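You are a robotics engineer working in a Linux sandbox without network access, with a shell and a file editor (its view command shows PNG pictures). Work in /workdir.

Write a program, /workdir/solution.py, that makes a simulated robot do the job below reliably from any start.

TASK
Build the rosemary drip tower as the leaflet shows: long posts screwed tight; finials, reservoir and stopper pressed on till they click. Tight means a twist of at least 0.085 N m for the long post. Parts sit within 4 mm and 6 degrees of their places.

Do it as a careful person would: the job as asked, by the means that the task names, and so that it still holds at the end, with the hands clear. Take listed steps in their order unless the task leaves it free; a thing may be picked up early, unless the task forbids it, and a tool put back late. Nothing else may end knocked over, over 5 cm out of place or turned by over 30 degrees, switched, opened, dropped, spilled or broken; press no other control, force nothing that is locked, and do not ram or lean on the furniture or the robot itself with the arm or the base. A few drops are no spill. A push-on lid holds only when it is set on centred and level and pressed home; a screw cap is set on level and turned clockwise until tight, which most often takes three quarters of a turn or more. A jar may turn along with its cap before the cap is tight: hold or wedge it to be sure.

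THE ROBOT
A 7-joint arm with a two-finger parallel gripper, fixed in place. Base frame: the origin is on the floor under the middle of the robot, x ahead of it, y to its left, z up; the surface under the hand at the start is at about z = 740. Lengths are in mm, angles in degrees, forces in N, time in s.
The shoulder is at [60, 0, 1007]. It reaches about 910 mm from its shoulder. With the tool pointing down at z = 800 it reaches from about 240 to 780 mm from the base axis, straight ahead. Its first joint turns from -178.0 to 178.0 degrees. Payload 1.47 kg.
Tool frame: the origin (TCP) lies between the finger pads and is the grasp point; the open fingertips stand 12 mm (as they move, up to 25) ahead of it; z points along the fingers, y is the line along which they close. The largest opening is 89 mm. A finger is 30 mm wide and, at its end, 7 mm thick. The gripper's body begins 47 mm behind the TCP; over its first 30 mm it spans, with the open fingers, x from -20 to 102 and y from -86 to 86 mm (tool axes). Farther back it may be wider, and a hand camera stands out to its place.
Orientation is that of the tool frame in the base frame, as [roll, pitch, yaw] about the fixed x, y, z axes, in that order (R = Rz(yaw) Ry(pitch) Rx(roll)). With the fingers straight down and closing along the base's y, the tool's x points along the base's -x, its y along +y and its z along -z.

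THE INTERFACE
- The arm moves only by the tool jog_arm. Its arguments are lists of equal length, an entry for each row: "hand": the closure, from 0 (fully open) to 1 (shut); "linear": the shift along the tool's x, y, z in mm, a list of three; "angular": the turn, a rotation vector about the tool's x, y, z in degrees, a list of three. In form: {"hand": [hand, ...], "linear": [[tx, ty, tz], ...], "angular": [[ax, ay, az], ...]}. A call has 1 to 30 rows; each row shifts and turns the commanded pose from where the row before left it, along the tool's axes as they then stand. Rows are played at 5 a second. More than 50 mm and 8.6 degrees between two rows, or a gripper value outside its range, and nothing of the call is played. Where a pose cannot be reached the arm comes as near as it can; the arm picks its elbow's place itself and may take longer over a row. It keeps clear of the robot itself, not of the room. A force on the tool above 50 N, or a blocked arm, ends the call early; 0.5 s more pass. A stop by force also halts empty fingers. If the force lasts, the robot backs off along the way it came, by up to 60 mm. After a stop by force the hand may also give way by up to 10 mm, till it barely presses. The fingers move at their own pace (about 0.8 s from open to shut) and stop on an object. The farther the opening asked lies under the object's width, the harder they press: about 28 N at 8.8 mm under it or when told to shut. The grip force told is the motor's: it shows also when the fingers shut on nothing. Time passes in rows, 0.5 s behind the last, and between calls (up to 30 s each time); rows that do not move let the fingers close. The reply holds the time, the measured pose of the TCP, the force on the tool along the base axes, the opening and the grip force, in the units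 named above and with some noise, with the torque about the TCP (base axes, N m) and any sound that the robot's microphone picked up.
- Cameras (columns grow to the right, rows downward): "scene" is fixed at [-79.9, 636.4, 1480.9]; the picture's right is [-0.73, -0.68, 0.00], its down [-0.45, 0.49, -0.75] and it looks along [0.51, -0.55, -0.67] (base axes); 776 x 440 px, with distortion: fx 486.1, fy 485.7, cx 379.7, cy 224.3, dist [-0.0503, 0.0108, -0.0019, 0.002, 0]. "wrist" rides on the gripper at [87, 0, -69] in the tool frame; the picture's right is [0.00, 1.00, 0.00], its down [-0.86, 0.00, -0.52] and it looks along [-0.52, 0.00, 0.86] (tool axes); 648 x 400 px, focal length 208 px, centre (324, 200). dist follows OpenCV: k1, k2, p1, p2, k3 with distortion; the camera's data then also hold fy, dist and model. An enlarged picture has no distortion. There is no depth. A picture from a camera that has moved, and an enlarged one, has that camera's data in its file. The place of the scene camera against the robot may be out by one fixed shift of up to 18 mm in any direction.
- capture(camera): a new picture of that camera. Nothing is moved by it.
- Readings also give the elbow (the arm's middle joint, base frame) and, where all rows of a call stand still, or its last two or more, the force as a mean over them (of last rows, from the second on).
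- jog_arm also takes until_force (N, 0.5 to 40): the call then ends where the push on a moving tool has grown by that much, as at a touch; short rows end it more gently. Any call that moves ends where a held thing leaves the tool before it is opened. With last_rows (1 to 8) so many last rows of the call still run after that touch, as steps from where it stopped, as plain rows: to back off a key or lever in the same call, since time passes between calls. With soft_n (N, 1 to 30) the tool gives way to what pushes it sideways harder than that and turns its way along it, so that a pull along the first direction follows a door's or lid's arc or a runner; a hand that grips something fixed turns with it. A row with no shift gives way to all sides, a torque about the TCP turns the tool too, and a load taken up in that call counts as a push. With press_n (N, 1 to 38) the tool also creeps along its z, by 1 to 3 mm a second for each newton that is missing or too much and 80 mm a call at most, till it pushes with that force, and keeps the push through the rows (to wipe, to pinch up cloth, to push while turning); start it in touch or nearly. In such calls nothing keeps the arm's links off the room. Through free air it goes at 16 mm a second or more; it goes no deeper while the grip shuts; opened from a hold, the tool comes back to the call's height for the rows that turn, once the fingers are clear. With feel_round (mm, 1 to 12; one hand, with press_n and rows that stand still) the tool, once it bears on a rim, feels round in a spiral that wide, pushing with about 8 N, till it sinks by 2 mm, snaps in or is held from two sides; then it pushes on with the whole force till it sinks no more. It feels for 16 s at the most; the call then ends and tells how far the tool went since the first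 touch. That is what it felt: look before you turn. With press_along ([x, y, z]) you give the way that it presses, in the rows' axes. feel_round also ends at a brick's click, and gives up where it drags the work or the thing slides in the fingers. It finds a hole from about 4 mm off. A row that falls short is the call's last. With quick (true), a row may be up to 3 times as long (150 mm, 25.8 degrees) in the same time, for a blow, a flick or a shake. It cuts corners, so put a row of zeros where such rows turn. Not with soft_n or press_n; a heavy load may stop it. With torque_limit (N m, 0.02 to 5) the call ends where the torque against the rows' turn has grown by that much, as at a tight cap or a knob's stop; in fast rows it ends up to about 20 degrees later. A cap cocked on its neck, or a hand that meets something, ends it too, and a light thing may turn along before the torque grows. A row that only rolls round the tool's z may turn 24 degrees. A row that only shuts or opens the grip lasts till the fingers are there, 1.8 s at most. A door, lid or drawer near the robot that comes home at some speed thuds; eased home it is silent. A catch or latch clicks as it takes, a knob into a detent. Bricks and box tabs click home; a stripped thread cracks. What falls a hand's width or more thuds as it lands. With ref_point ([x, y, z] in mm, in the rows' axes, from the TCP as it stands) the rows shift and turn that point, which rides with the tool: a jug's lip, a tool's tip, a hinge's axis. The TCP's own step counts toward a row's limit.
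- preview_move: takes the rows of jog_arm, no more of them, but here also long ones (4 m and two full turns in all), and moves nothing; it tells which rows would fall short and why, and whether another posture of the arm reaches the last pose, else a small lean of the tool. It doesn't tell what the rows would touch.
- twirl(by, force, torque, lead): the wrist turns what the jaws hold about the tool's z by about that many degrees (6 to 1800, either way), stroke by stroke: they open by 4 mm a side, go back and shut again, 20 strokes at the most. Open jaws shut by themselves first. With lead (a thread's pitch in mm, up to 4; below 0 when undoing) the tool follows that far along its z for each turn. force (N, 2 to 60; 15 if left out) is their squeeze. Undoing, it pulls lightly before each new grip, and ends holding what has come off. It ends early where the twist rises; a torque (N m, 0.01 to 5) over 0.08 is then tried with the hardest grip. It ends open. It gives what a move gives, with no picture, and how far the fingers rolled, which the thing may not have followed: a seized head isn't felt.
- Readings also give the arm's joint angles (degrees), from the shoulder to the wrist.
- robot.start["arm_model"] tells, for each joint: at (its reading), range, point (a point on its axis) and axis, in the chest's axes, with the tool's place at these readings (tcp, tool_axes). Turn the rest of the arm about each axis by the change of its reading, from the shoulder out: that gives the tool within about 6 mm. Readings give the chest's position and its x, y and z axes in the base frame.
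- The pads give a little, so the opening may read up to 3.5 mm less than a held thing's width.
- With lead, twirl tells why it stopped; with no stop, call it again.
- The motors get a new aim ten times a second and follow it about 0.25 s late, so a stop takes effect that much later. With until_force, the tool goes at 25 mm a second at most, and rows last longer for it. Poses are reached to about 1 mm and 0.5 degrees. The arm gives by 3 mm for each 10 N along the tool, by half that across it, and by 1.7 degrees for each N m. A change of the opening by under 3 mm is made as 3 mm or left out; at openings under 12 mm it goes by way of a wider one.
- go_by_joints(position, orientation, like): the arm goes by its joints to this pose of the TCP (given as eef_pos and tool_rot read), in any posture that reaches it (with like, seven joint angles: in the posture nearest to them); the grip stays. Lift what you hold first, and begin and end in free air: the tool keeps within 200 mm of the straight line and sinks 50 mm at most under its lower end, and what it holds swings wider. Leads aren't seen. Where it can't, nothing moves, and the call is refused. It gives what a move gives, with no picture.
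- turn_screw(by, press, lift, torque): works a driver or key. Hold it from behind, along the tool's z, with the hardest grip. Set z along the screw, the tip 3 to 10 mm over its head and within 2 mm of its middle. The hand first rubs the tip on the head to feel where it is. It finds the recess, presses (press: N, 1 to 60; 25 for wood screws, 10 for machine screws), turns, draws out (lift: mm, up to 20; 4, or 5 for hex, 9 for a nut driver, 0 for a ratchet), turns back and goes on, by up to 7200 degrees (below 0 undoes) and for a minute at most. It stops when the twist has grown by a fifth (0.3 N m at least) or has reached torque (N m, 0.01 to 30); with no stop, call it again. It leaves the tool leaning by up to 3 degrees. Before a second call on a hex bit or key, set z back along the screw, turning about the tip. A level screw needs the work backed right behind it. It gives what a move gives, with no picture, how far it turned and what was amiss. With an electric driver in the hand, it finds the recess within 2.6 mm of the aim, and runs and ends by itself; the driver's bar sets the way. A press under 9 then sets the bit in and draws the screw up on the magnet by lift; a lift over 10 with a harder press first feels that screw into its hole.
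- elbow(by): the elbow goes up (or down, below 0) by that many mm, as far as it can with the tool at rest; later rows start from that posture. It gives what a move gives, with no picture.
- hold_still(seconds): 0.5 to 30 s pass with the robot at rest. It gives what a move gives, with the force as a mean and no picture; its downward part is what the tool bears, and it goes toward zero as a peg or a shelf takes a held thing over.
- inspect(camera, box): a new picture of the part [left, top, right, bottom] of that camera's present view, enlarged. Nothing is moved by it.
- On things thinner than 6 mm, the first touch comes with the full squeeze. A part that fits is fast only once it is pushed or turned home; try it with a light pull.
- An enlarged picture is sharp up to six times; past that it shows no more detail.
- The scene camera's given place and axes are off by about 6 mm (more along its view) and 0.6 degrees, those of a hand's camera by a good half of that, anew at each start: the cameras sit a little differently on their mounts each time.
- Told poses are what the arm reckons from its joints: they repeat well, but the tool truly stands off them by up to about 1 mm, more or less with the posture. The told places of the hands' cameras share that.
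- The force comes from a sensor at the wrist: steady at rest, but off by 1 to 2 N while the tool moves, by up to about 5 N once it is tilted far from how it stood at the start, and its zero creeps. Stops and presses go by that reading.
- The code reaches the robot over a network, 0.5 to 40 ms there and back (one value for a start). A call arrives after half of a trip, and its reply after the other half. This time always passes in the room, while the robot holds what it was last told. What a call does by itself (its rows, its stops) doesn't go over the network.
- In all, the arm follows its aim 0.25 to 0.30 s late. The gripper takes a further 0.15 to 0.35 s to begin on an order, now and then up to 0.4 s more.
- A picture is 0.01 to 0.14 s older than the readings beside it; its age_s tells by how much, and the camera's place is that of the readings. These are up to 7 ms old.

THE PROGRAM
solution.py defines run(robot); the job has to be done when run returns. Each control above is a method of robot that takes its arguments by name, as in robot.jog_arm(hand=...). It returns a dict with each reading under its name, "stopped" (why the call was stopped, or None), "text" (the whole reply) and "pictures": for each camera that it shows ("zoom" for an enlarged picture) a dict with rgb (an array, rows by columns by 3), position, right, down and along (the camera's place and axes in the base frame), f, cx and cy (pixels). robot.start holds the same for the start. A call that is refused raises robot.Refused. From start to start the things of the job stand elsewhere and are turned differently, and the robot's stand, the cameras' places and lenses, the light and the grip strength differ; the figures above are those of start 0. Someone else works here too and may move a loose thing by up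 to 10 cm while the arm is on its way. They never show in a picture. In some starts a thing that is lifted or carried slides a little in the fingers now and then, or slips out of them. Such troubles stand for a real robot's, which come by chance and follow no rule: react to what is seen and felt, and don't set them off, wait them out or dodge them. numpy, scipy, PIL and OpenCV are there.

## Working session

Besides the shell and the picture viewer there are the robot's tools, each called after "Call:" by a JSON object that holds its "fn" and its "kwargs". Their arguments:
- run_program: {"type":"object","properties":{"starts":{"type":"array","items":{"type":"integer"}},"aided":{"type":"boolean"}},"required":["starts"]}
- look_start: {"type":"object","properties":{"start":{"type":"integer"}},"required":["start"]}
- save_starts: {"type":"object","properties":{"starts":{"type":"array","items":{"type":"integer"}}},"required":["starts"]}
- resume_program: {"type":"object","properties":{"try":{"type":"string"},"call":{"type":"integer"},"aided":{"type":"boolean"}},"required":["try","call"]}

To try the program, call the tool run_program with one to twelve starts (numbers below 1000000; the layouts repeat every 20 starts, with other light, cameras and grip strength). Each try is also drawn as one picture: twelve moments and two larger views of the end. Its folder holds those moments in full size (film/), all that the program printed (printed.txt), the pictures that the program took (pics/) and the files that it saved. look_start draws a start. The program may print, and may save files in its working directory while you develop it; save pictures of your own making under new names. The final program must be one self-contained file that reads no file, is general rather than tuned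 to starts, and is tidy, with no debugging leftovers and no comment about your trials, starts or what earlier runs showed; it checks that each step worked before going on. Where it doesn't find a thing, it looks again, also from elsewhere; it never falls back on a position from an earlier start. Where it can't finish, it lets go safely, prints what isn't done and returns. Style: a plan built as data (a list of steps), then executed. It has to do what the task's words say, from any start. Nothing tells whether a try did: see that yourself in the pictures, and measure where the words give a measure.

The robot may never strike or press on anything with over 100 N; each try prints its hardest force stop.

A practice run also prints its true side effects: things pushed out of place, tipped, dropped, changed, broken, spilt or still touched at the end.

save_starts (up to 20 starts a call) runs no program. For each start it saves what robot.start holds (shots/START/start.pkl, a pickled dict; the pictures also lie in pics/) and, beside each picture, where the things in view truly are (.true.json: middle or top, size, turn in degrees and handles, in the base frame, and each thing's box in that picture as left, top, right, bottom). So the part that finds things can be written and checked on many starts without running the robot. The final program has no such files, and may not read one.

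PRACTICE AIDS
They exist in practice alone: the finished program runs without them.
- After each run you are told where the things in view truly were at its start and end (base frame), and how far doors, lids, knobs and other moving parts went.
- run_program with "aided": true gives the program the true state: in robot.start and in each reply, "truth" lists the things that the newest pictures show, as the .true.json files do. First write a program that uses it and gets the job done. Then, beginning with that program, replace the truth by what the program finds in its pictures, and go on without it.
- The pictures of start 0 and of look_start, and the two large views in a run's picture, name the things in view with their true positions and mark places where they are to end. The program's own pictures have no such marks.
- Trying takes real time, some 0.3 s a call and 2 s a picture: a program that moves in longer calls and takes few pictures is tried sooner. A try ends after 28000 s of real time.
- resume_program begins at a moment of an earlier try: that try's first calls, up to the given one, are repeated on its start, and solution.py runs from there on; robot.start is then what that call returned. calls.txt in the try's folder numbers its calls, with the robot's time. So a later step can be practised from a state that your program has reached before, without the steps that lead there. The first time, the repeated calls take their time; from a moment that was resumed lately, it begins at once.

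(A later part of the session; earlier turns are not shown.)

```bash
cd /workdir && cat src/g_work.py src/h_plan.py
```

```text
# ---------------------------------------------------------------- working

TOUCH = 6.0         # the push at which a part counts as resting
GRIP_PUSH = 12.0    # the push that the fingers can give without sliding
HARDEST_PUSH = 41.0
SIDE_GIVE = 0.12    # mm for each newton
TIGHT = 0.13        # N m, with a margin over the 0.085 that is asked for
THREAD_PITCH = 1.5
SLANT_WEIGHTS = {"rest": 0.0, "screw": 1.0, "click": 0.1}
ATTEMPTS = 12
# Where a part is tried when what it meets tells nothing of the way in.
PECKS = np.vstack([np.zeros(3)] + [circle(0.8 * n, 0, 3) @ turn([0, 0, 60 * (n - 1)]) for n in (1, 2, 3, 4)])


@dataclass
class Step:
    name: str
    kind: Kind
    on: tuple               # the parts that carry it
    height: float           # of its foot above the table
    entry: float            # how far it goes into or over them
    finish: str = "rest"    # rest, screw or click
    at: tuple = (0, 0)      # its place on them


class Hand:
    """Takes, carries, pushes and releases parts."""

    def __init__(self, mover, eyes):
        self.mover, self.eyes, self.room = mover, eyes, mover.room

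    def grasp(self, thing, grip):
        mover, lift = self.mover, grip.lift(thing)
        mover.set_fingers(grip.span + APPROACH_PLAY)
        mover.travel(raised(thing.pose @ grip.pose, lift))
        if not self.eyes.locate(thing):
            self.room.lose(thing, "isn't where it was")
        tool = thing.pose @ grip.pose
        mover.check(mover.glide(raised(tool, lift - 15)))
        if mover.glide(tool, 5, until_force=8):
            self.room.lose(thing, "can't be reached by the fingers")
        mover.set_fingers(0)
        if abs(mover.opening - grip.width) > 4.5:
            mover.set_fingers(max(mover.opening, grip.span) + RELEASE_PLAY)
            self.room.lose(thing, "isn't between the fingers")
        mover.load, mover.grip = Thing(thing.kind, inverse(mover.pose) @ thing.pose), grip
        mover.load_width = mover.opening
        self.room.things.remove(thing)

    def pick(self, thing, grip):
        self.grasp(thing, grip)
        self.mover.check(self.mover.glide(raised(self.mover.aim, grip.lift(thing)), 15))

    def lower(self, place, entry):
        """Lowers the hand till it touches; returns how far above its place it ends."""
        mover = self.mover
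        near = raised(place, entry + 4)
        if mover.aim[2, 3] < near[2, 3] or not mover.glide(near, 5, until_force=TOUCH):
            mover.check(None)
            mover.glide(raised(place, -6), max(1.0, (entry + 10) / 29), until_force=TOUCH)
        mover.check(None)
        return mover.pose[2, 3] - place[2, 3]

    def push(self, place, free, hardest, is_done):
        """Pushes down in growing stages till it is done; returns the height that it came to and the force there.

        The arm gives sideways under the load, so each stage aims off by as much as the last one gave and strained.
        """
        mover, touch, stopped = self.mover, self.mover.pose, None
        while not (stopped or is_done()) and (mover.wrench - free)[2] < hardest and mover.aim[2, 3] > place[2, 3] - 35:
            lead, felt = difference(mover.aim, mover.pose), mover.wrench - free
            lead[:2] += SIDE_GIVE * felt[:2]
            lead[2] = mover.aim[2, 3] - touch[2, 3] - np.clip((hardest - felt[2]) / 3, 1.5, 3.5)
            stopped = mover.glide(displaced(touch, lead), 1.5)
        deepest, felt = mover.pose[2, 3], mover.wrench - free
        mover.glide(raised(place, deepest - place[2, 3] + 0.3), 3)
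        return deepest, felt

    def way_in(self, felt):
        """The level step toward its seat that the push on the held part calls for, or None.

        A chamfer pushes it that way, and the torque shows on which side it bears on the rim of a hole.
        """
        load = self.mover.load
        if np.hypot(*felt[:2]) > max(2.5, 0.3 * felt[2]):
            return (0.5 / np.hypot(*felt[:2]) + SIDE_GIVE) * felt[:2]
        if load.kind.plug and felt[2] > 3.5:
            moment = felt[3:] - np.cross(self.mover.pose[:3, :3] @ load.pose[:3, 3], felt[:3])
            bearing_side = np.array([-moment[1], moment[0]]) / felt[2]
            if np.linalg.norm(bearing_side) > max(0.6 * load.kind.plug, 75 / felt[2]):
                return -0.8 * bearing_side / np.linalg.norm(bearing_side)
        return None

    def enter(self, seen, entry, free):
        """Lowers the held part till it is well into its seat, feeling its way; returns the place that it found."""
        mover, place, centre, peck = self.mover, seen, np.zeros(3), 0
        engaged = seen[2, 3] + entry - min(7, entry / 2)
        for _ in PECKS[1:]:
            self.lower(place, entry)
            if mover.pose[2, 3] < engaged:
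                return place
            deepest, felt = self.push(place, free, GRIP_PUSH, lambda: (
                mover.pose[2, 3] < engaged or self.way_in(mover.wrench - free) is not None))
            if deepest < engaged:
                continue
            way, peck = self.way_in(felt), peck + 1
            if way is not None and apart(place, seen) < 5:
                centre, peck = (place - seen)[:3, 3] + [*way, 0], 0
            place, clear = frame(centre + PECKS[peck]) @ seen, raised(mover.aim, 6)
            mover.check(mover.play([raised(mover.aim, 3), clear, raised(place, clear[2, 3] - place[2, 3])]))
        raise Trouble(f"the {mover.load.kind.name} doesn't go in")

    def let_go(self, lift):
        mover, load = self.mover, self.mover.load
        thing, mover.load = Thing(load.kind, mover.pose @ load.pose, strayed=True), None
        mover.set_fingers(mover.grip.span + RELEASE_PLAY)
        self.room.things.append(thing)
        mover.check(mover.glide(raised(mover.aim, lift), 15))
        return thing

    def put_at(self, goal):
        """Puts the held part on the table in this pose."""
        mover, load = self.mover, self.mover.load
        lift = replace(mover.grip, pose=inverse(load.pose)).lift(Thing(load.kind, goal))
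        mover.travel(raised(goal @ inverse(load.pose), lift))
        self.eyes.locate_load()
        place = goal @ inverse(load.pose)
        mover.check(mover.glide(raised(place, lift - 3)))
        self.lower(raised(place, -20), 24)
        self.let_go(lift).pose = goal if tilt(goal) > load.kind.rights + 1 else frame([*goal[:2, 3], TABLE_TOP])

    def set_down(self):
        """Puts the held part on a spare spot, as upright as the arm can; failing that, on what is under it."""
        mover, load, kind = self.mover, self.mover.load, self.mover.load.kind
        self.eyes.locate_load()
        for stance, spot in product(kind.stances, self.room.spare_spots(Thing(kind, mover.pose @ load.pose))):
            grip = replace(mover.grip, pose=inverse(load.pose))
            costs = self.room.resting_costs(kind, grip, spot @ stance)
            try:
                if np.isfinite(costs).any():
                    return self.put_at(grip.placings(spot @ stance)[costs.argmin()])
            except Trouble:
                if not mover.holding:
                    raise
        mover.glide(raised(mover.aim, TABLE_TOP - mover.aim[2, 3]), 5, until_force=TOUCH)
        self.room.lose(self.let_go(60), "had to be put down where it was")

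    def stage(self, thing):
        """Moves a part to a spare spot and turns it toward upright; tells whether there was a way to."""
        kind, spots = thing.kind, self.room.spare_spots(thing)[:4]
        for stance in [stance for stance in kind.stances if tilt(stance) < tilt(thing.pose) + 10]:
            goals = [spot @ stance for spot in spots]
            carry = tilt(thing.pose) < 45 and self.room.plan_carry(thing, goals, top_grips(kind))
            if not carry and not kind.symmetry:
                carry = self.room.plan_carry(thing, goals, side_grips(kind, [thing.pose, stance]))
            if carry:
                self.pick(thing, carry.grip)
                self.set_down()
                return True
        return False

    def empty(self):
        """Gets the hand empty and into free air; returns what has fallen from it, if anything has."""
        mover, load, fallen = self.mover, self.mover.load, None
        mover.play([mover.aim] * 2)
        if load and not mover.holding:
            if mover.opening > 5:   # it hangs by a thinner end
                load.pose = load.pose @ frame([0, 0, load.kind.tips + 4 - load.kind.height])
                mover.load_width = mover.opening
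            else:
                fallen, mover.load = Thing(load.kind, mover.pose @ load.pose, strayed=True), None
                self.room.last_seen[load.kind] = fallen.middle
        mover.retreat()
        if mover.load:
            self.set_down()
        return fallen


class Builder:
    """Carries out the steps of a plan."""

    def __init__(self, robot, plan):
        self.robot, self.built = robot, {}
        self.room = Room(Chain(robot.start), find_table(robot.start["pictures"]["scene"]))
        self.mover = Mover(robot, self.room)
        self.eyes = Eyes(robot, self.mover, [BASE] + [step.kind for step in plan])
        self.hand = Hand(self.mover, self.eyes)

    def prepare(self):
        """Finds the parts and the base of the tower."""
        for tries_left in (2, 1, 0):
            try:
                self.mover.check(self.mover.glide(raised(self.mover.aim, max(1080 - self.mover.aim[2, 3], 0))))
                self.eyes.learn_room()
                self.built["base"] = self.room.nearest(BASE)
                self.built["base"].fitted = True
                if not self.eyes.find_tower():
                    raise Trouble("the tower base can't be found")
                return
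            except Trouble as trouble:
                if not tries_left:
                    raise
                print(f"looking again: {trouble}")

    def seat(self, step):
        base = self.built["base"].pose
        middle = np.mean([apply(self.built[name].pose, [*step.at, 0]) for name in step.on], axis=0)
        return frame([*middle[:2], base[2, 3] + step.height], base[:3, :3])

    def hover(self, step):
        """How far above its seat the part, and later the empty hand, is clear of the tower."""
        seat = self.seat(step)
        top = max(t.points[:, 2].max() for t in self.built.values() if apart(t.pose, seat) < 70)
        return max(top + 22 - seat[2, 3], 26 + step.kind.height - step.kind.tips)

    def storey(self, step):
        """Points that span the tower at the height of a seat."""
        return apply(self.built["base"].pose, circle(72, step.height + step.entry / 2, 12))

    def on_seat(self, step):
        """The part that already sits on the step's seat, home or not, or None."""
        seat = self.seat(step)
        return next((t for t in self.room.things if t.kind is step.kind and not t.fitted and apart(t.pose, seat) < 15
                     and -4 < t.pose[2, 3] - seat[2, 3] < step.entry + 8), None)

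    def bring(self, step, turn):
        """Takes the held part over its seat; returns the tool's pose with the part seated."""
        mover, load, lift = self.mover, self.mover.load, self.hover(step)
        gripped = load.pose

        def place():
            return self.seat(step) @ spin(turn) @ inverse(load.pose)

        for _ in range(3):
            planned = place()
            mover.travel(raised(planned, lift))
            load.pose = gripped
            self.eyes.locate_load()
            picture = self.eyes.photograph(self.storey(step))
            if not self.eyes.locate_tower([picture], [(step.kind.solids, self.eyes.tool(picture) @ load.pose)]):
                raise Trouble("the tower isn't where it was")
            if np.abs(difference(place(), planned)).max() < 2.5:
                break
        else:
            load.pose = gripped
        joints = self.room.chain.solve([place()])
        if np.isnan(joints).any() or self.room.gaps(joints, mover.grip.shape(4), self.room.obstacles())[0] <= 0:
            raise Trouble(f"the {step.kind.name} sits badly in the hand")
        mover.check(mover.glide(raised(place(), lift - 3)))
        return place()

    def push_home(self, step, place, free, hardest):
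        """Pushes till the part clicks or is down, as the step asks; returns how far above its place it stays."""
        def is_done():
            return self.mover.clicked if step.finish == "click" else self.mover.pose[2, 3] < place[2, 3] + 1.2

        return self.hand.push(place, free, hardest, is_done)[0] - place[2, 3]

    def tighten(self):
        """Turns the held post clockwise till it is tight; tells whether it is."""
        for _ in range(3):
            stopped = self.mover.note(self.robot.twirl(by=1440, force=20, torque=TIGHT, lead=THREAD_PITCH))
            if stopped:
                return "twist" in stopped
        return False

    def put_on(self, step, thing, carry):
        """Takes a part to its seat and as far home as this grip can; tells whether it is home."""
        mover = self.mover
        self.hand.pick(thing, carry.grip)
        place = self.bring(step, carry.turn)
        free = mover.wrench
        place = self.hand.enter(place, step.entry, free)
        if step.finish == "screw":
            return tilt(mover.load.pose) > 178.5 and apart(mover.load.pose, frame()) < 1.5 and self.tighten()
        short = self.push_home(step, place, free, GRIP_PUSH)
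        return mover.clicked if step.finish == "click" else short < 1.2

    def press(self, step, thing):
        """Presses a part with the fingertips; tells whether it is home, as far as that can be felt."""
        mover, above, top = self.mover, thing.pose[2, 3] - self.seat(step)[2, 3], self.room.plan_press(thing)
        if top is None:
            return step.finish == "rest"
        place = raised(top, -above)
        mover.set_fingers(step.kind.crown)
        mover.travel(raised(top, 25))
        free = mover.wrench
        if not -5 < self.hand.lower(place, above + 2) < above + 6:
            self.room.lose(thing, "isn't under the fingertips")
        short = self.push_home(step, place, free, HARDEST_PUSH)
        thing.pose = raised(thing.pose, max(short, 0) - above)
        mover.check(mover.glide(raised(place, above + 30), 15))
        mover.set_fingers(50)
        return mover.clicked or step.name in self.built if step.finish == "click" else short < 2.5

    def check_seat(self, step, thing):
        """Looks at a part that was put on its seat, in doubt also from aside; tells whether it is in its place."""
        kind = step.kind

        def seat():
            turned = bearing((inverse(self.seat(step)) @ thing.pose)[:, 0])
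            return self.seat(step) @ spin(kind.symmetry * round(turned / (kind.symmetry or 1)))

        def in_place():
            return apart(thing.pose, seat()) < 2.5 and abs(thing.pose[2, 3] - seat()[2, 3]) < 3 and tilt(thing.pose) < 3

        picture = self.eyes.photograph(np.vstack([surroundings(thing.points[::5], 15), self.storey(step)]))
        if not self.eyes.locate_tower([picture], [thing.shape]):
            self.eyes.find_tower()
        if not (self.eyes.locate_seated(picture, thing, seat()) and in_place() or self.eyes.examine(thing, seat())):
            self.room.lose(thing, "doesn't show on its seat")
        return in_place()

    def attempt(self, step):
        """Gets a part nearer to being fitted; tells whether it now is."""
        thing, seat, lift = self.on_seat(step), self.seat(step), self.hover(step)
        started = (thing and apart(thing.pose, seat) < 2.5 and tilt(thing.pose) < 6
                   and thing.pose[2, 3] - seat[2, 3] < max(step.entry - 2.5, 2))
        if started and step.finish == "screw":
            self.hand.grasp(thing, self.room.plan_twirl(thing))
            home = self.tighten()
        elif started:
            home = self.press(step, thing)
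        else:
            thing = thing or self.eyes.find(step.kind)
            grips = top_grips(step.kind, SLANT_WEIGHTS[step.finish]) if tilt(thing.pose) < 45 else []
            carry = self.room.plan_carry(thing, [seat], grips, lift)
            if carry is None:
                if not any(self.hand.stage(loose) for loose in [thing] + self.room.neighbours(thing)):
                    raise Missing(f"the {step.kind.name} can't be taken where it lies")
                return False
            home = self.put_on(step, thing, carry)
        if self.mover.load:
            thing = self.hand.let_go(lift)
        if self.check_seat(step, thing) and home:
            thing.pose[2, 3], thing.fitted = self.seat(step)[2, 3], True
            self.built[step.name] = thing
        return thing.fitted

    def recover(self, step):
        """Frees the hand after a trouble and looks at the tower, and at the seat if the part fell on it."""
        fallen = self.hand.empty()
        self.eyes.find_tower()
        if fallen and apart(fallen.pose, self.seat(step)) < 30:
            fallen.pose = self.seat(step)
            if self.eyes.examine(fallen, raised(fallen.pose, step.entry / 2)):
                self.room.things.append(fallen)

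    def perform(self, step):
        """Fits a part, trying again after a trouble."""
        self.mover.clicked, troubled = False, False
        for _ in range(ATTEMPTS):
            try:
                if troubled:
                    self.recover(step)
                troubled = False
                if self.attempt(step):
                    return
            except Missing:
                raise
            except Exception as trouble:
                print(f"{step.name}: {trouble}")
                self.room.shunned.append(self.mover.goal)
                troubled = True
        raise Trouble(f"the {step.name} can't be fitted")

    def mend(self, plan):
        """Presses the clicked parts on again, as far as their tops are free, if one was heard to come off."""
        done = [step for step in plan if step.name in self.built]
        if self.mover.popped:
            self.mover.popped = False
            for step in done:
                if step.finish == "click" and not any(step.name in other.on for other in done):
                    self.built[step.name].fitted = False
                    self.perform(step)

    def is_done(self, step):
        return step.name in self.built and self.built[step.name].fitted

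    def withdraw(self):
        """Puts down what is held and takes the open hand clear of everything."""
        self.hand.empty()
        self.mover.travel(self.room.aloft(self.mover.pose, self.mover.pose[2, 3] + 30))
        self.mover.set_fingers(FULL_OPENING)


# ---------------------------------------------------------------- the plan

LONG_POSTS = tuple(f"long post {n}" for n in (1, 2, 3))
SHORT_POSTS = tuple(f"short post {n}" for n in (1, 2, 3))
PLAN = [
    *(Step(name, LONG_POST, ("base",), 23.0, 12, "screw", at) for name, at in zip(LONG_POSTS, POST_SPOTS)),
    Step("drip dish", DISH, ("base",), 19.0, 3),
    Step("carafe", CARAFE, ("drip dish",), 22.9, 11),
    Step("lower shelf", SHELF, LONG_POSTS, 128.0, 24),
    Step("infusion cup", CUP, ("lower shelf",), 104.2, 34),
    Step("steel filter", FILTER, ("infusion cup",), 122.1, 42),
    Step("rosemary pod", POD, ("steel filter",), 126.0, 48),
    Step("spreader lid", LID, ("rosemary pod",), 174.3, 9),
    *(Step(name, SHORT_POST, (post,), 138.0, 14) for name, post in zip(SHORT_POSTS, LONG_POSTS)),
    Step("upper shelf", SHELF, SHORT_POSTS, 208.0, 20),
    *(Step(f"finial {n}", FINIAL, (post,), 218.0, 10, "click") for n, post in enumerate(SHORT_POSTS, 1)),
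    Step("drip valve", VALVE, ("upper shelf",), 207.1, 11),
    Step("reservoir", RESERVOIR, ("drip valve",), 238.0, 11, "click"),
    Step("stopper", STOPPER, ("reservoir",), 302.8, 11.4, "click"),
]


def run(robot):
    builder = Builder(robot, PLAN)
    try:
        builder.prepare()
        for step in PLAN:
            builder.perform(step)
            builder.mend(PLAN)
    except Exception as trouble:
        print(trouble)
    try:
        builder.withdraw()
    except Exception as trouble:
        print(trouble)
    undone = [step.name for step in PLAN if not builder.is_done(step)]
    print("Not done: " + ", ".join(undone) if undone else "The tower is built.")
```

```bash
cd /workdir && cat src/f_eyes.py src/d_arm.py
```

```text
# ---------------------------------------------------------------- looking

SEARCH_ORDER = ([BASE], [SHELF], POSTS, [DISH, CARAFE, CUP, FILTER, POD, LID, FINIAL, VALVE, RESERVOIR, STOPPER])
SURVEY = [(u, -200) for u in (440, 220, 0, -220, -440)] + [(u, 60) for u in (-440, -220, 0, 220, 440)]
SECOND_SURVEY = [(u, -280) for u in (-330, 0, 330)] + [(u, -40) for u in (520, 310, 100, -100, -310, -520)]
# Yaw, lean, sideways offset and height of the tool for the pictures that show how the camera is mounted.
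CALIBRATION = [(-135, 0, 0, 150), (-90, 0, -35, 85), (-45, 0, 0, 150), (0, 30, 0, 110),
               (45, 0, 0, 150), (90, 0, -35, 85), (135, 0, 0, 150)]
LEAST_SCORE = 0.33


def rests(kind, upset=False):
    """The ways in which a part may be laid out and, if it may have been upset, rest on the table."""
    poses = list(kind.rests) if upset else []
    if kind in POSTS:
        poses.append(raised(kind.on_table(0), RACK_FLOOR))
    elif not upset:
        poses.append(kind.on_table(90 if kind is RESERVOIR else 0))
    return [spin(a) @ pose for pose in poses for a in (AZIMUTHS if lies(pose) else [0])]


def surroundings(points, margin):
    return np.vstack([points + shift for shift in circle(margin, 0, 8)])


class Eyes:
    """Takes pictures with the wrist camera and keeps the room's things up to date."""

    def __init__(self, robot, mover, parts):
        self.robot, self.mover, self.room, self.parts = robot, mover, mover.room, parts
        self.lens = Picture(robot.start["pictures"]["wrist"])
        self.camera, self.mount = inverse(mover.pose) @ self.lens.told, np.eye(4)

    def photograph(self, points):
        """A picture enlarged so that it just takes in the points."""
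        size = self.lens.size
        uv = np.clip(self.lens.pixels(apply(inverse(self.mover.pose @ self.camera @ self.mount), points)), 0, size)
        half = size / 2 * np.clip((np.ptp(uv, axis=0) / size).max(), 1 / 6, 1)
        middle = np.clip((uv.min(0) + uv.max(0)) / 2, half, size - half)
        time.sleep(0.3)
        reply = self.robot.inspect(camera="wrist", box=np.r_[middle - half, middle + half].round().tolist())
        picture = Picture(reply["pictures"]["zoom"], self.mount)
        return picture.without(apply(self.tool(picture), block.corners) for block in fingers(self.mover.opening))

    def tool(self, picture):
        return picture.told @ inverse(self.camera)

    def tour(self, targets, distance, radius, yaws=(0, 45, -45, 90, -90), slant=0):
        """A picture of the surroundings of each target that can be seen."""
        pictures = []
        self.mover.set_fingers(FULL_OPENING)
        for target in targets:
            pose = self.room.viewpoint(target, self.camera[:3, 3], distance, yaws, slant)
            if pose is not None:
                self.mover.travel(pose)
                pictures.append(self.photograph(target + circle(radius, 0, 12)))
        return pictures

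    def look_from_both_sides(self, target, distance, radius):
        return [picture for side in (1, -1)
                for picture in self.tour([target], distance, radius, side * np.array([80, 105, 55, 130, 25]), 24)]

    def survey(self, stations):
        return self.tour(apply(self.room.table, [(u, v, 0) for u, v in stations]), 440, 215)

    def missing(self, kind):
        return self.parts.count(kind) - sum(thing.kind is kind for thing in self.room.things)

    def take_stock(self, pictures, order=SEARCH_ORDER):
        """Adds the missing parts that the pictures show to the room."""
        for kinds in order:
            if not any(map(self.missing, kinds)):
                continue
            places = tinted_places(pictures, self.room.free_places(6.0, 4.0))
            found = [(score, Thing(kind, pose)) for kind in kinds if self.missing(kind)
                     for score, pose in candidates(pictures, kind, rests(kind), places)]
            for score, thing in sorted(found, key=score_of):
                if score > LEAST_SCORE and self.missing(thing.kind) and self.room.has_space(thing):
                    if thing.kind.symmetry:
                        thing.pose = best_turn(pictures, thing.kind, thing.pose)
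                    thing.pose = self.fit_loose(pictures, thing, thing.pose)[0]
                    self.room.things.append(thing)
            self.room.add_rack()

    def fit_loose(self, pictures, thing, pose):
        twist = 5 if tilt(pose) > 45 else 2 if thing.kind.symmetry else 0
        return fit_pose(pictures, thing.kind.solids, pose, [2, 2, 0.5, 0, 0, twist], self.room.near(thing),
                        pivot=frame(Thing(thing.kind, pose).middle))

    def calibrate(self):
        """Finds how the camera sits on its mount, from pictures of the nearest shelf from all sides."""
        shelf = self.room.nearest(SHELF)
        target, pictures = apply(shelf.pose, [0, 0, SHELF.height]), []
        heading = bearing(target - self.room.chain.shoulder)
        for yaw, lean, aside, height in CALIBRATION:
            options = list(product((0, 10, 20, 30), (0, 40, 80)))
            pose = self.room.easiest([frame(target) @ spin(heading) @ nudge([0, 0, 0, 0, -out, 0])
                                      @ pointing(yaw, lean) @ frame([0, aside, -height - more])
                                      for out, more in options], [out / 10 + more / 20 for out, more in options])
            if pose is not None:
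                self.mover.travel(pose)
                pictures.append(self.photograph(target + circle(84, 0, 12)))
        x, found = fit_edges(lambda x: [(p, p.told @ nudge(x[:6]), SHELF.solids, displaced(shelf.pose, x[6:]), ())
                                        for p in pictures],
                             [2.5, 2.5, 2.5, 0.5, 0.5, 0.5, 6, 6, 0.3, 0, 0, 3], (24, 16, 10, 6, 4, 3, 2, 2))
        if found < 0.55 or len(pictures) < 4:
            raise Trouble("the pictures of the shelf don't agree")
        self.mount = nudge(x[:6])

    def learn_room(self):
        """Finds the leaflet, the camera's mount and the parts."""
        pictures = self.survey(SURVEY)
        self.room.things = [Thing(LEAFLET, find_leaflet(pictures, self.room.table))]
        self.take_stock(pictures, SEARCH_ORDER[:3])
        if self.missing(BASE) or self.missing(SHELF):
            pictures += self.survey(SECOND_SURVEY)
            self.take_stock(pictures, SEARCH_ORDER[:3])
        self.calibrate()
        del self.room.things[1:]
        for picture in pictures:
            picture.pose = picture.told @ self.mount
        self.take_stock(pictures)
        if any(map(self.missing, self.parts)):
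            self.take_stock(self.survey(SECOND_SURVEY))

    def find(self, kind):
        """A loose part of this kind; a missing one is looked for near where it was, then all over the table."""
        around = self.room.last_seen.get(kind, self.room.table[:3, 3])
        target = np.r_[around[:2], TABLE_TOP + 40]
        tours = [lambda: self.tour([target], 370, 190) + self.look_from_both_sides(target, 370, 190),
                 lambda: self.survey(SURVEY), lambda: self.survey(SECOND_SURVEY)]
        for tour in tours:
            if self.missing(kind):
                pictures = tour()
                self.update_stock(pictures, kind)
                self.search(pictures, kind, around)
        return self.room.nearest(kind)

    def update_stock(self, pictures, sought):
        """Follows the loose parts, other than the sought kind, that no longer show where they were."""
        gone = [t for t in self.room.things if t.kind.width and t.kind is not sought and not t.fitted
                and any(p.lookup(t.points)[2].all() for p in pictures)
                and best_shift(pictures, t.kind, t.pose, grid(3, 1.0), self.room.near(t))[0] < LEAST_SCORE / 2]
        self.room.things = [thing for thing in self.room.things if thing not in gone]
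        self.take_stock(pictures, [[thing.kind] for thing in gone])
        for thing in gone:
            if self.missing(thing.kind):
                self.room.things.append(thing)

    def search(self, pictures, kind, around):
        """Takes a close look at what may be a missing part, on the table and then on other things."""
        known = [thing.points for thing in self.room.things if not (thing.kind is RACK and kind in POSTS)]
        unexplained = [picture.without(known) for picture in pictures]
        places, tried = tinted_places(unexplained, self.room.free_places(6.0, 4.0)), []
        for finds in (lambda: candidates(unexplained, kind, rests(kind, upset=True), places),
                      lambda: perched(pictures, kind, self.room.perches(kind, around))):
            for thing in [Thing(kind, pose, strayed=True) for score, pose in finds() if score > 0.8 * LEAST_SCORE]:
                if not self.room.is_known(thing) and all(np.linalg.norm(thing.middle - m) > 10 for m in tried):
                    tried.append(thing.middle)
                    if self.examine(thing) and not self.room.is_known(thing):
                        self.room.things.append(thing)
                        return

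    def examine(self, thing, *guesses):
        """Finds from close by how a part lies, which may be any way round; tells whether it shows."""
        kind = thing.kind
        pictures = self.look_from_both_sides(thing.middle, 150 + 1.5 * kind.size, 60 + kind.size)
        pose = attitude(pictures, kind, [thing.pose, *guesses], self.room.near(thing)) if pictures else None
        if pose is None:
            return False
        thing.pose = Thing(kind, pose).settled(4, 2.5)
        if kind.symmetry:
            thing.pose = self.fit_turn(pictures, kind, thing.pose)
        return True

    def fit_turn(self, pictures, kind, pose):
        pose = best_turn(pictures, kind, pose)
        return fit_pose(pictures, kind.solids, pose, [0.2, 0.2, 0, 0, 0, 2], pivot=pose)[0]

    def locate(self, thing):
        """Corrects the pose of a loose part from close by; tells whether it is still there."""
        picture = self.photograph(surroundings(thing.points[::5], 14))
        score, pose = best_shift([picture], thing.kind, thing.pose, grid(7, 0.5), self.room.near(thing))
        pose, found = self.fit_loose([picture], thing, pose)
        if found > SEEN:
            thing.pose = pose
        return found > SEEN

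    def locate_load(self):
        """Corrects the pose of the held part in the hand, where it may have slid."""
        load, kind, width = self.mover.load, self.mover.load.kind, self.mover.grip.width
        tip = fingertips(width)
        if kind.ring:       # the outer finger lies against its rim
            load.pose[1, 3] = np.sign(load.pose[1, 3]) * (kind.radius - self.mover.opening / 2)
        picture = self.photograph(surroundings(apply(self.mover.pose, load.points[load.points[:, 2] > tip - 30][::5]), 12))
        tool = self.tool(picture)
        pads, expected = tool @ frame([0, 0, tip - 6]), tool @ load.pose
        sight = (expected - picture.pose)[:3, 3] / np.linalg.norm((expected - picture.pose)[:3, 3])

        def fit(guess):
            pose, found = fit_pose([picture], kind.solids, guess, [1.5, 0.3, 1, 0.3, 1, 0.5], (), (8, 5, 3, 2, 2), pads)
            slide = difference(pose, expected)
            doubt = 0.006 * np.linalg.norm(slide[:3]) + 0.012 * np.linalg.norm(slide[3:])
            return found - doubt - 0.7 * abs(slide[:3] @ sight) / width, pose

        slides = grid(14, 0.7)[:, [0, 2, 1]] @ tool[:3, :3].T
        swung = [pads @ nudge([0, 0, 0, 0, a, 0]) @ inverse(pads) @ expected for a in np.arange(-24, 25, 2)]
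        guesses = [*likeliest([picture], kind.solids, swung, slides, 3),
                   *likeliest([picture], kind.solids, [expected], slides[np.abs(slides @ sight) < 1], 1)]
        merit, pose = fit(expected)
        merit, pose = max([(merit + 0.04, pose), *map(fit, guesses)], key=lambda item: item[0])
        if merit < SEEN - 0.1:
            return
        load.pose = inverse(tool) @ (self.fit_turn([picture], kind, pose) if kind.symmetry else pose)

    def locate_seated(self, picture, thing, seat):
        """Corrects the pose of a part that was put on its seat; tells whether it shows there."""
        fits = [fit_pose([picture], thing.kind.solids, raised(seat, h), [1, 1, 1.5, 1, 1, bool(thing.kind.symmetry)],
                         self.room.near(thing), (8, 5, 3, 2, 2)) for h in {0, round(thing.pose[2, 3] - seat[2, 3])}]
        pose, found = max(fits, key=lambda item: item[1])
        if found > SEEN and tilt(pose) < 3:
            thing.pose = frame(pose[:3, 3], seat[:3, :3])
        return found > SEEN and tilt(pose) < 3

    def tower(self):
        """All that is built, and its solids in the frame of the base."""
        things = [thing for thing in self.room.things if thing.fitted]
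        return things, [solid.moved(inverse(things[0].pose) @ t.pose) for t in things for solid in t.kind.solids]

    def locate_tower(self, pictures, others=(), guess=None):
        """Corrects the pose of all that is built or rests on it; tells whether it shows."""
        things, solids = self.tower()
        base = things[0].pose
        guess = base if guess is None else guess
        pose, found = fit_pose(pictures, solids, raised(guess, TABLE_TOP - guess[2, 3]), [1.5, 1.5, 0.4, 0, 0, 1.5],
                               others, (8, 5, 3, 2, 2))
        if found > SEEN:
            for thing in [t for t in self.room.things if apart(t.pose, base) < BASE.radius]:
                thing.pose = pose @ inverse(base) @ thing.pose
        return found > SEEN

    def find_tower(self):
        """Looks at the tower from two sides, and round for it if it isn't where it was; tells whether it shows."""
        things, solids = self.tower()
        base = things[0].pose
        target = apply(base, [0, 0, max(thing.points[:, 2].max() for thing in things) / 2 - TABLE_TOP / 2])
        for distance, radius in ((240 + target[2] - TABLE_TOP, 110), (420, 200)):
            pictures = self.look_from_both_sides(target, distance, radius)
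            if pictures and self.locate_tower(pictures):
                return True
            guess = best_shift(pictures, BASE, base, grid(radius - 80, 2.0))[1]
            guess = max((guess @ spin(a) for a in np.arange(-60, 60, 1.5)),
                        key=lambda pose: edge_match(pictures, solids[1:], pose, grid(2, 1.0)).max())
            if pictures and self.locate_tower(pictures, guess=guess):
                return True
        return False


# ---------------------------------------------------------------- the arm

FULL_OPENING = 88.8
PALM = [Block((-20, 27), (-52, 52), (-75, -47), 14), Block((-25, 31), (-52, 52), (-100, -75), 20),
        Block((-34, 34), (-52, 52), (-112, -100), 32), Block((-38, 38), (-52, 52), (-150, -112), 32),
        Block((-58, -30), (-18, 18), (-121, -79)), Block((30, 55), (-7, 7), (-135, -114)),
        Block((55, 85), (-7, 7), (-118, -88)), Block((72, 112), (-20, 20), (-100, -60)),
        Block((-42, 42), (-42, 42), (-295, -150), 42)]
WRIST_POINT = [0, 0, -247]
LINK_RADIUS = 58.0
LINK_BULGE = 48.0   # by which the forearm and the wrist are wider along the axes of their joints


class Trouble(Exception):
    """A step can't go on as planned."""


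class Missing(Trouble):
    """A part is nowhere to be seen."""


def knuckle(opening):
    """The y and z of a finger's pivot in the tool frame."""
    y = opening / 2 + 26
    return y, np.sqrt(55 ** 2 - (y - 35) ** 2) - 90.9


def fingertips(opening):
    return knuckle(opening)[1] + 61


def fingers(opening):
    (y, z), face, tip = knuckle(opening), opening / 2, fingertips(opening)
    sizes = [(16.5, (face, face + 7), (tip - 42, tip)), (9, (face + 7, face + 14), (tip - 42, tip - 8)),
             (15, (face + 3, y + 8), (z - 8, z + 22)), (8, (35, y + 18), (-98, z + 3))]
    return [Block((-half, half), side * np.array(across), along) for side in (1, -1) for half, across, along in sizes]


def pointing(yaw, lean=0.0):
    """The tool pointing down with its camera toward the yaw, then tipped toward its camera by the lean."""
    return spin(yaw) @ nudge([0, 0, 0, 180, 0, 0]) @ nudge([0, 0, 0, 0, lean, 0])


def tool_pose(reply):
    return frame(reply["eef_pos"], Rotation.from_euler("xyz", reply["tool_rot"], degrees=True).as_matrix())


class Chain:
    """The arm's kinematics, for many postures at once."""

    def __init__(self, start):
        model = start["arm_model"]
        self.zero, self.range = np.array(model["at"]), np.array(model["range"])
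        self.points = np.array(model["point"]) + start["chest position"]
        self.axes = np.array(model["axis"]) / np.linalg.norm(model["axis"], axis=1, keepdims=True)
        self.shoulder, self.tool = self.points[0], tool_pose(start)

    def forward(self, joints):
        """The tool's poses, and a point and the direction of each joint's axis."""
        poses, points, axes = np.tile(np.eye(4), (len(joints), 1, 1)), [], []
        for angles, point, axis in zip((joints - self.zero).T, self.points, self.axes):
            points.append(poses[:, :3, :3] @ point + poses[:, :3, 3])
            axes.append(poses[:, :3, :3] @ axis)
            poses[:, :3, :3] = poses[:, :3, :3] @ turn(angles[:, None] * axis)
            poses[:, :3, 3] = points[-1] - poses[:, :3, :3] @ point
        return poses @ self.tool, np.stack(points, 1), np.stack(axes, 1)

    def solve(self, poses):
        """Joint angles with the elbow up, or else a little to one side; NaN where the pose is out of reach."""
        poses = np.array(poses)
        joints = np.full((len(poses), 7), np.nan)
        for twist in (0, 30, -30):
            left = np.isnan(joints[:, 0])
            if left.any():
                joints[left] = self.converge(poses[left], twist)
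        return joints

    def converge(self, poses, twist):
        heading = bearing(((poses @ [*WRIST_POINT, 1])[:, :3] - self.shoulder).T)
        joints = np.tile([0.0, 0, twist, 100, 0, 70, 0], (len(poses), 1))
        joints[:, 0], joints[:, 6] = heading - twist, heading - bearing(poses[:, :, 1].T) - 90
        free = [0, 1, 3, 4, 5, 6]
        for _ in range(22):
            now, points, axes = self.forward(joints)
            turns = Rotation.from_matrix(poses[:, :3, :3] @ now[:, :3, :3].transpose(0, 2, 1)).as_rotvec()
            error = np.c_[poses[:, :3, 3] - now[:, :3, 3], 300 * turns]
            slopes = np.dstack([np.cross(axes, now[:, None, :3, 3] - points), 300 * axes])[:, free]
            step = np.degrees(np.linalg.solve(slopes @ slopes.transpose(0, 2, 1) + 100 * np.eye(6),
                                              slopes @ error[..., None])[..., 0])
            joints[:, free] += step * 25 / np.maximum(np.abs(step).max(1, keepdims=True), 25)
        joints[:, 6] = (joints[:, 6] + 180) % 360 - 180
        within = ((joints > self.range[:, 0] + 4) & (joints < self.range[:, 1] - 4)).all(1)
        joints[~(within & (np.linalg.norm(error, axis=1) < 0.5) & (joints[:, 3] > 32))] = np.nan
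        return joints

    def strain(self, joints):
        """The cost of postures.

        It grows toward a stretched or folded elbow, a straight wrist, the end stops and the mast behind the robot.
        """
        size = np.abs(joints)
        over = [(size[:, 0] - 92) / 7, (-42 - joints[:, 1]) / 12, size[:, 2] / 25,
                (joints[:, 3] - 150) / 12, (58 - joints[:, 3]) / 12, size[:, 4] / 100,
                (25 - size[:, 5]) / 8, (joints[:, 5] - 120) / 15, (size[:, 6] - 150) / 20]
        return np.nan_to_num((np.maximum(over, 0) ** 2).sum(0), nan=np.inf)


class Arm:
    """Moves the robot, and keeps its readings and the pose that it was last told to take."""

    def __init__(self, robot):
        self.robot, self.closure, self.clicked, self.popped = robot, 0.0, False, False
        self.note(robot.start)
        self.aim = self.pose

    def note(self, reply, aim=None):
        self.reply, self.pose, self.joints = reply, tool_pose(reply), np.array(reply["joint angles"])
        self.opening, self.wrench = reply["grip_width"], np.r_[reply["force"], 1000 * np.array(reply["torque"])]
        self.clicked = self.clicked or any(word in str(reply.get("heard")) for word in ("click", "snap"))
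        self.popped = self.popped or "pop" in str(reply.get("heard"))
        astray = aim is None or reply["stopped"] or np.linalg.norm(aim[:3, 3] - self.pose[:3, 3]) > 50
        self.aim = self.pose if astray else aim
        return reply["stopped"]

    def play(self, poses, **options):
        """Passes through the poses; tells why it stopped, if it did."""
        for first in range(0, len(poses), 30):
            part = poses[first:first + 30]
            rows = [inverse(a) @ b for a, b in zip([self.aim] + part, part)]
            reply = self.robot.jog_arm(hand=[self.closure] * len(rows), linear=[r[:3, 3].tolist() for r in rows],
                                       angular=[turn_vector(r).tolist() for r in rows], **options)
            if self.note(reply, part[-1]):
                return reply["stopped"]
        return None

    def glide(self, goal, step=25.0, **options):
        """Goes straight to the goal in rows of about this length."""
        start, x = self.aim, difference(goal, self.aim)
        count = int(max(np.linalg.norm(x[:3]) / step, np.linalg.norm(x[3:]) / 6)) + 1
        stopped = self.play([displaced(start, x * (k + 1) / count) for k in range(count)], **options)
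        if stopped and "row's line" in stopped:
            self.aim = displaced(start, x * ((self.pose - start)[:3, 3] @ x[:3]) / (x[:3] @ x[:3]))
        return stopped

    def swing(self, poses, joints):
        """Goes by the joints to the last of the poses; where that is refused, it passes through them."""
        goal = poses[-1]
        angles = Rotation.from_matrix(goal[:3, :3]).as_euler("xyz", degrees=True)
        try:
            return self.note(self.robot.go_by_joints(position=goal[:3, 3].tolist(), orientation=angles.tolist(),
                                                     like=joints.tolist()), goal)
        except self.robot.Refused:
            return self.play(poses)

    def set_fingers(self, opening):
        self.closure = float(np.clip(1 - opening / FULL_OPENING, 0, 1))
        if abs(self.opening - opening) > 2:
            self.play([self.aim])
```

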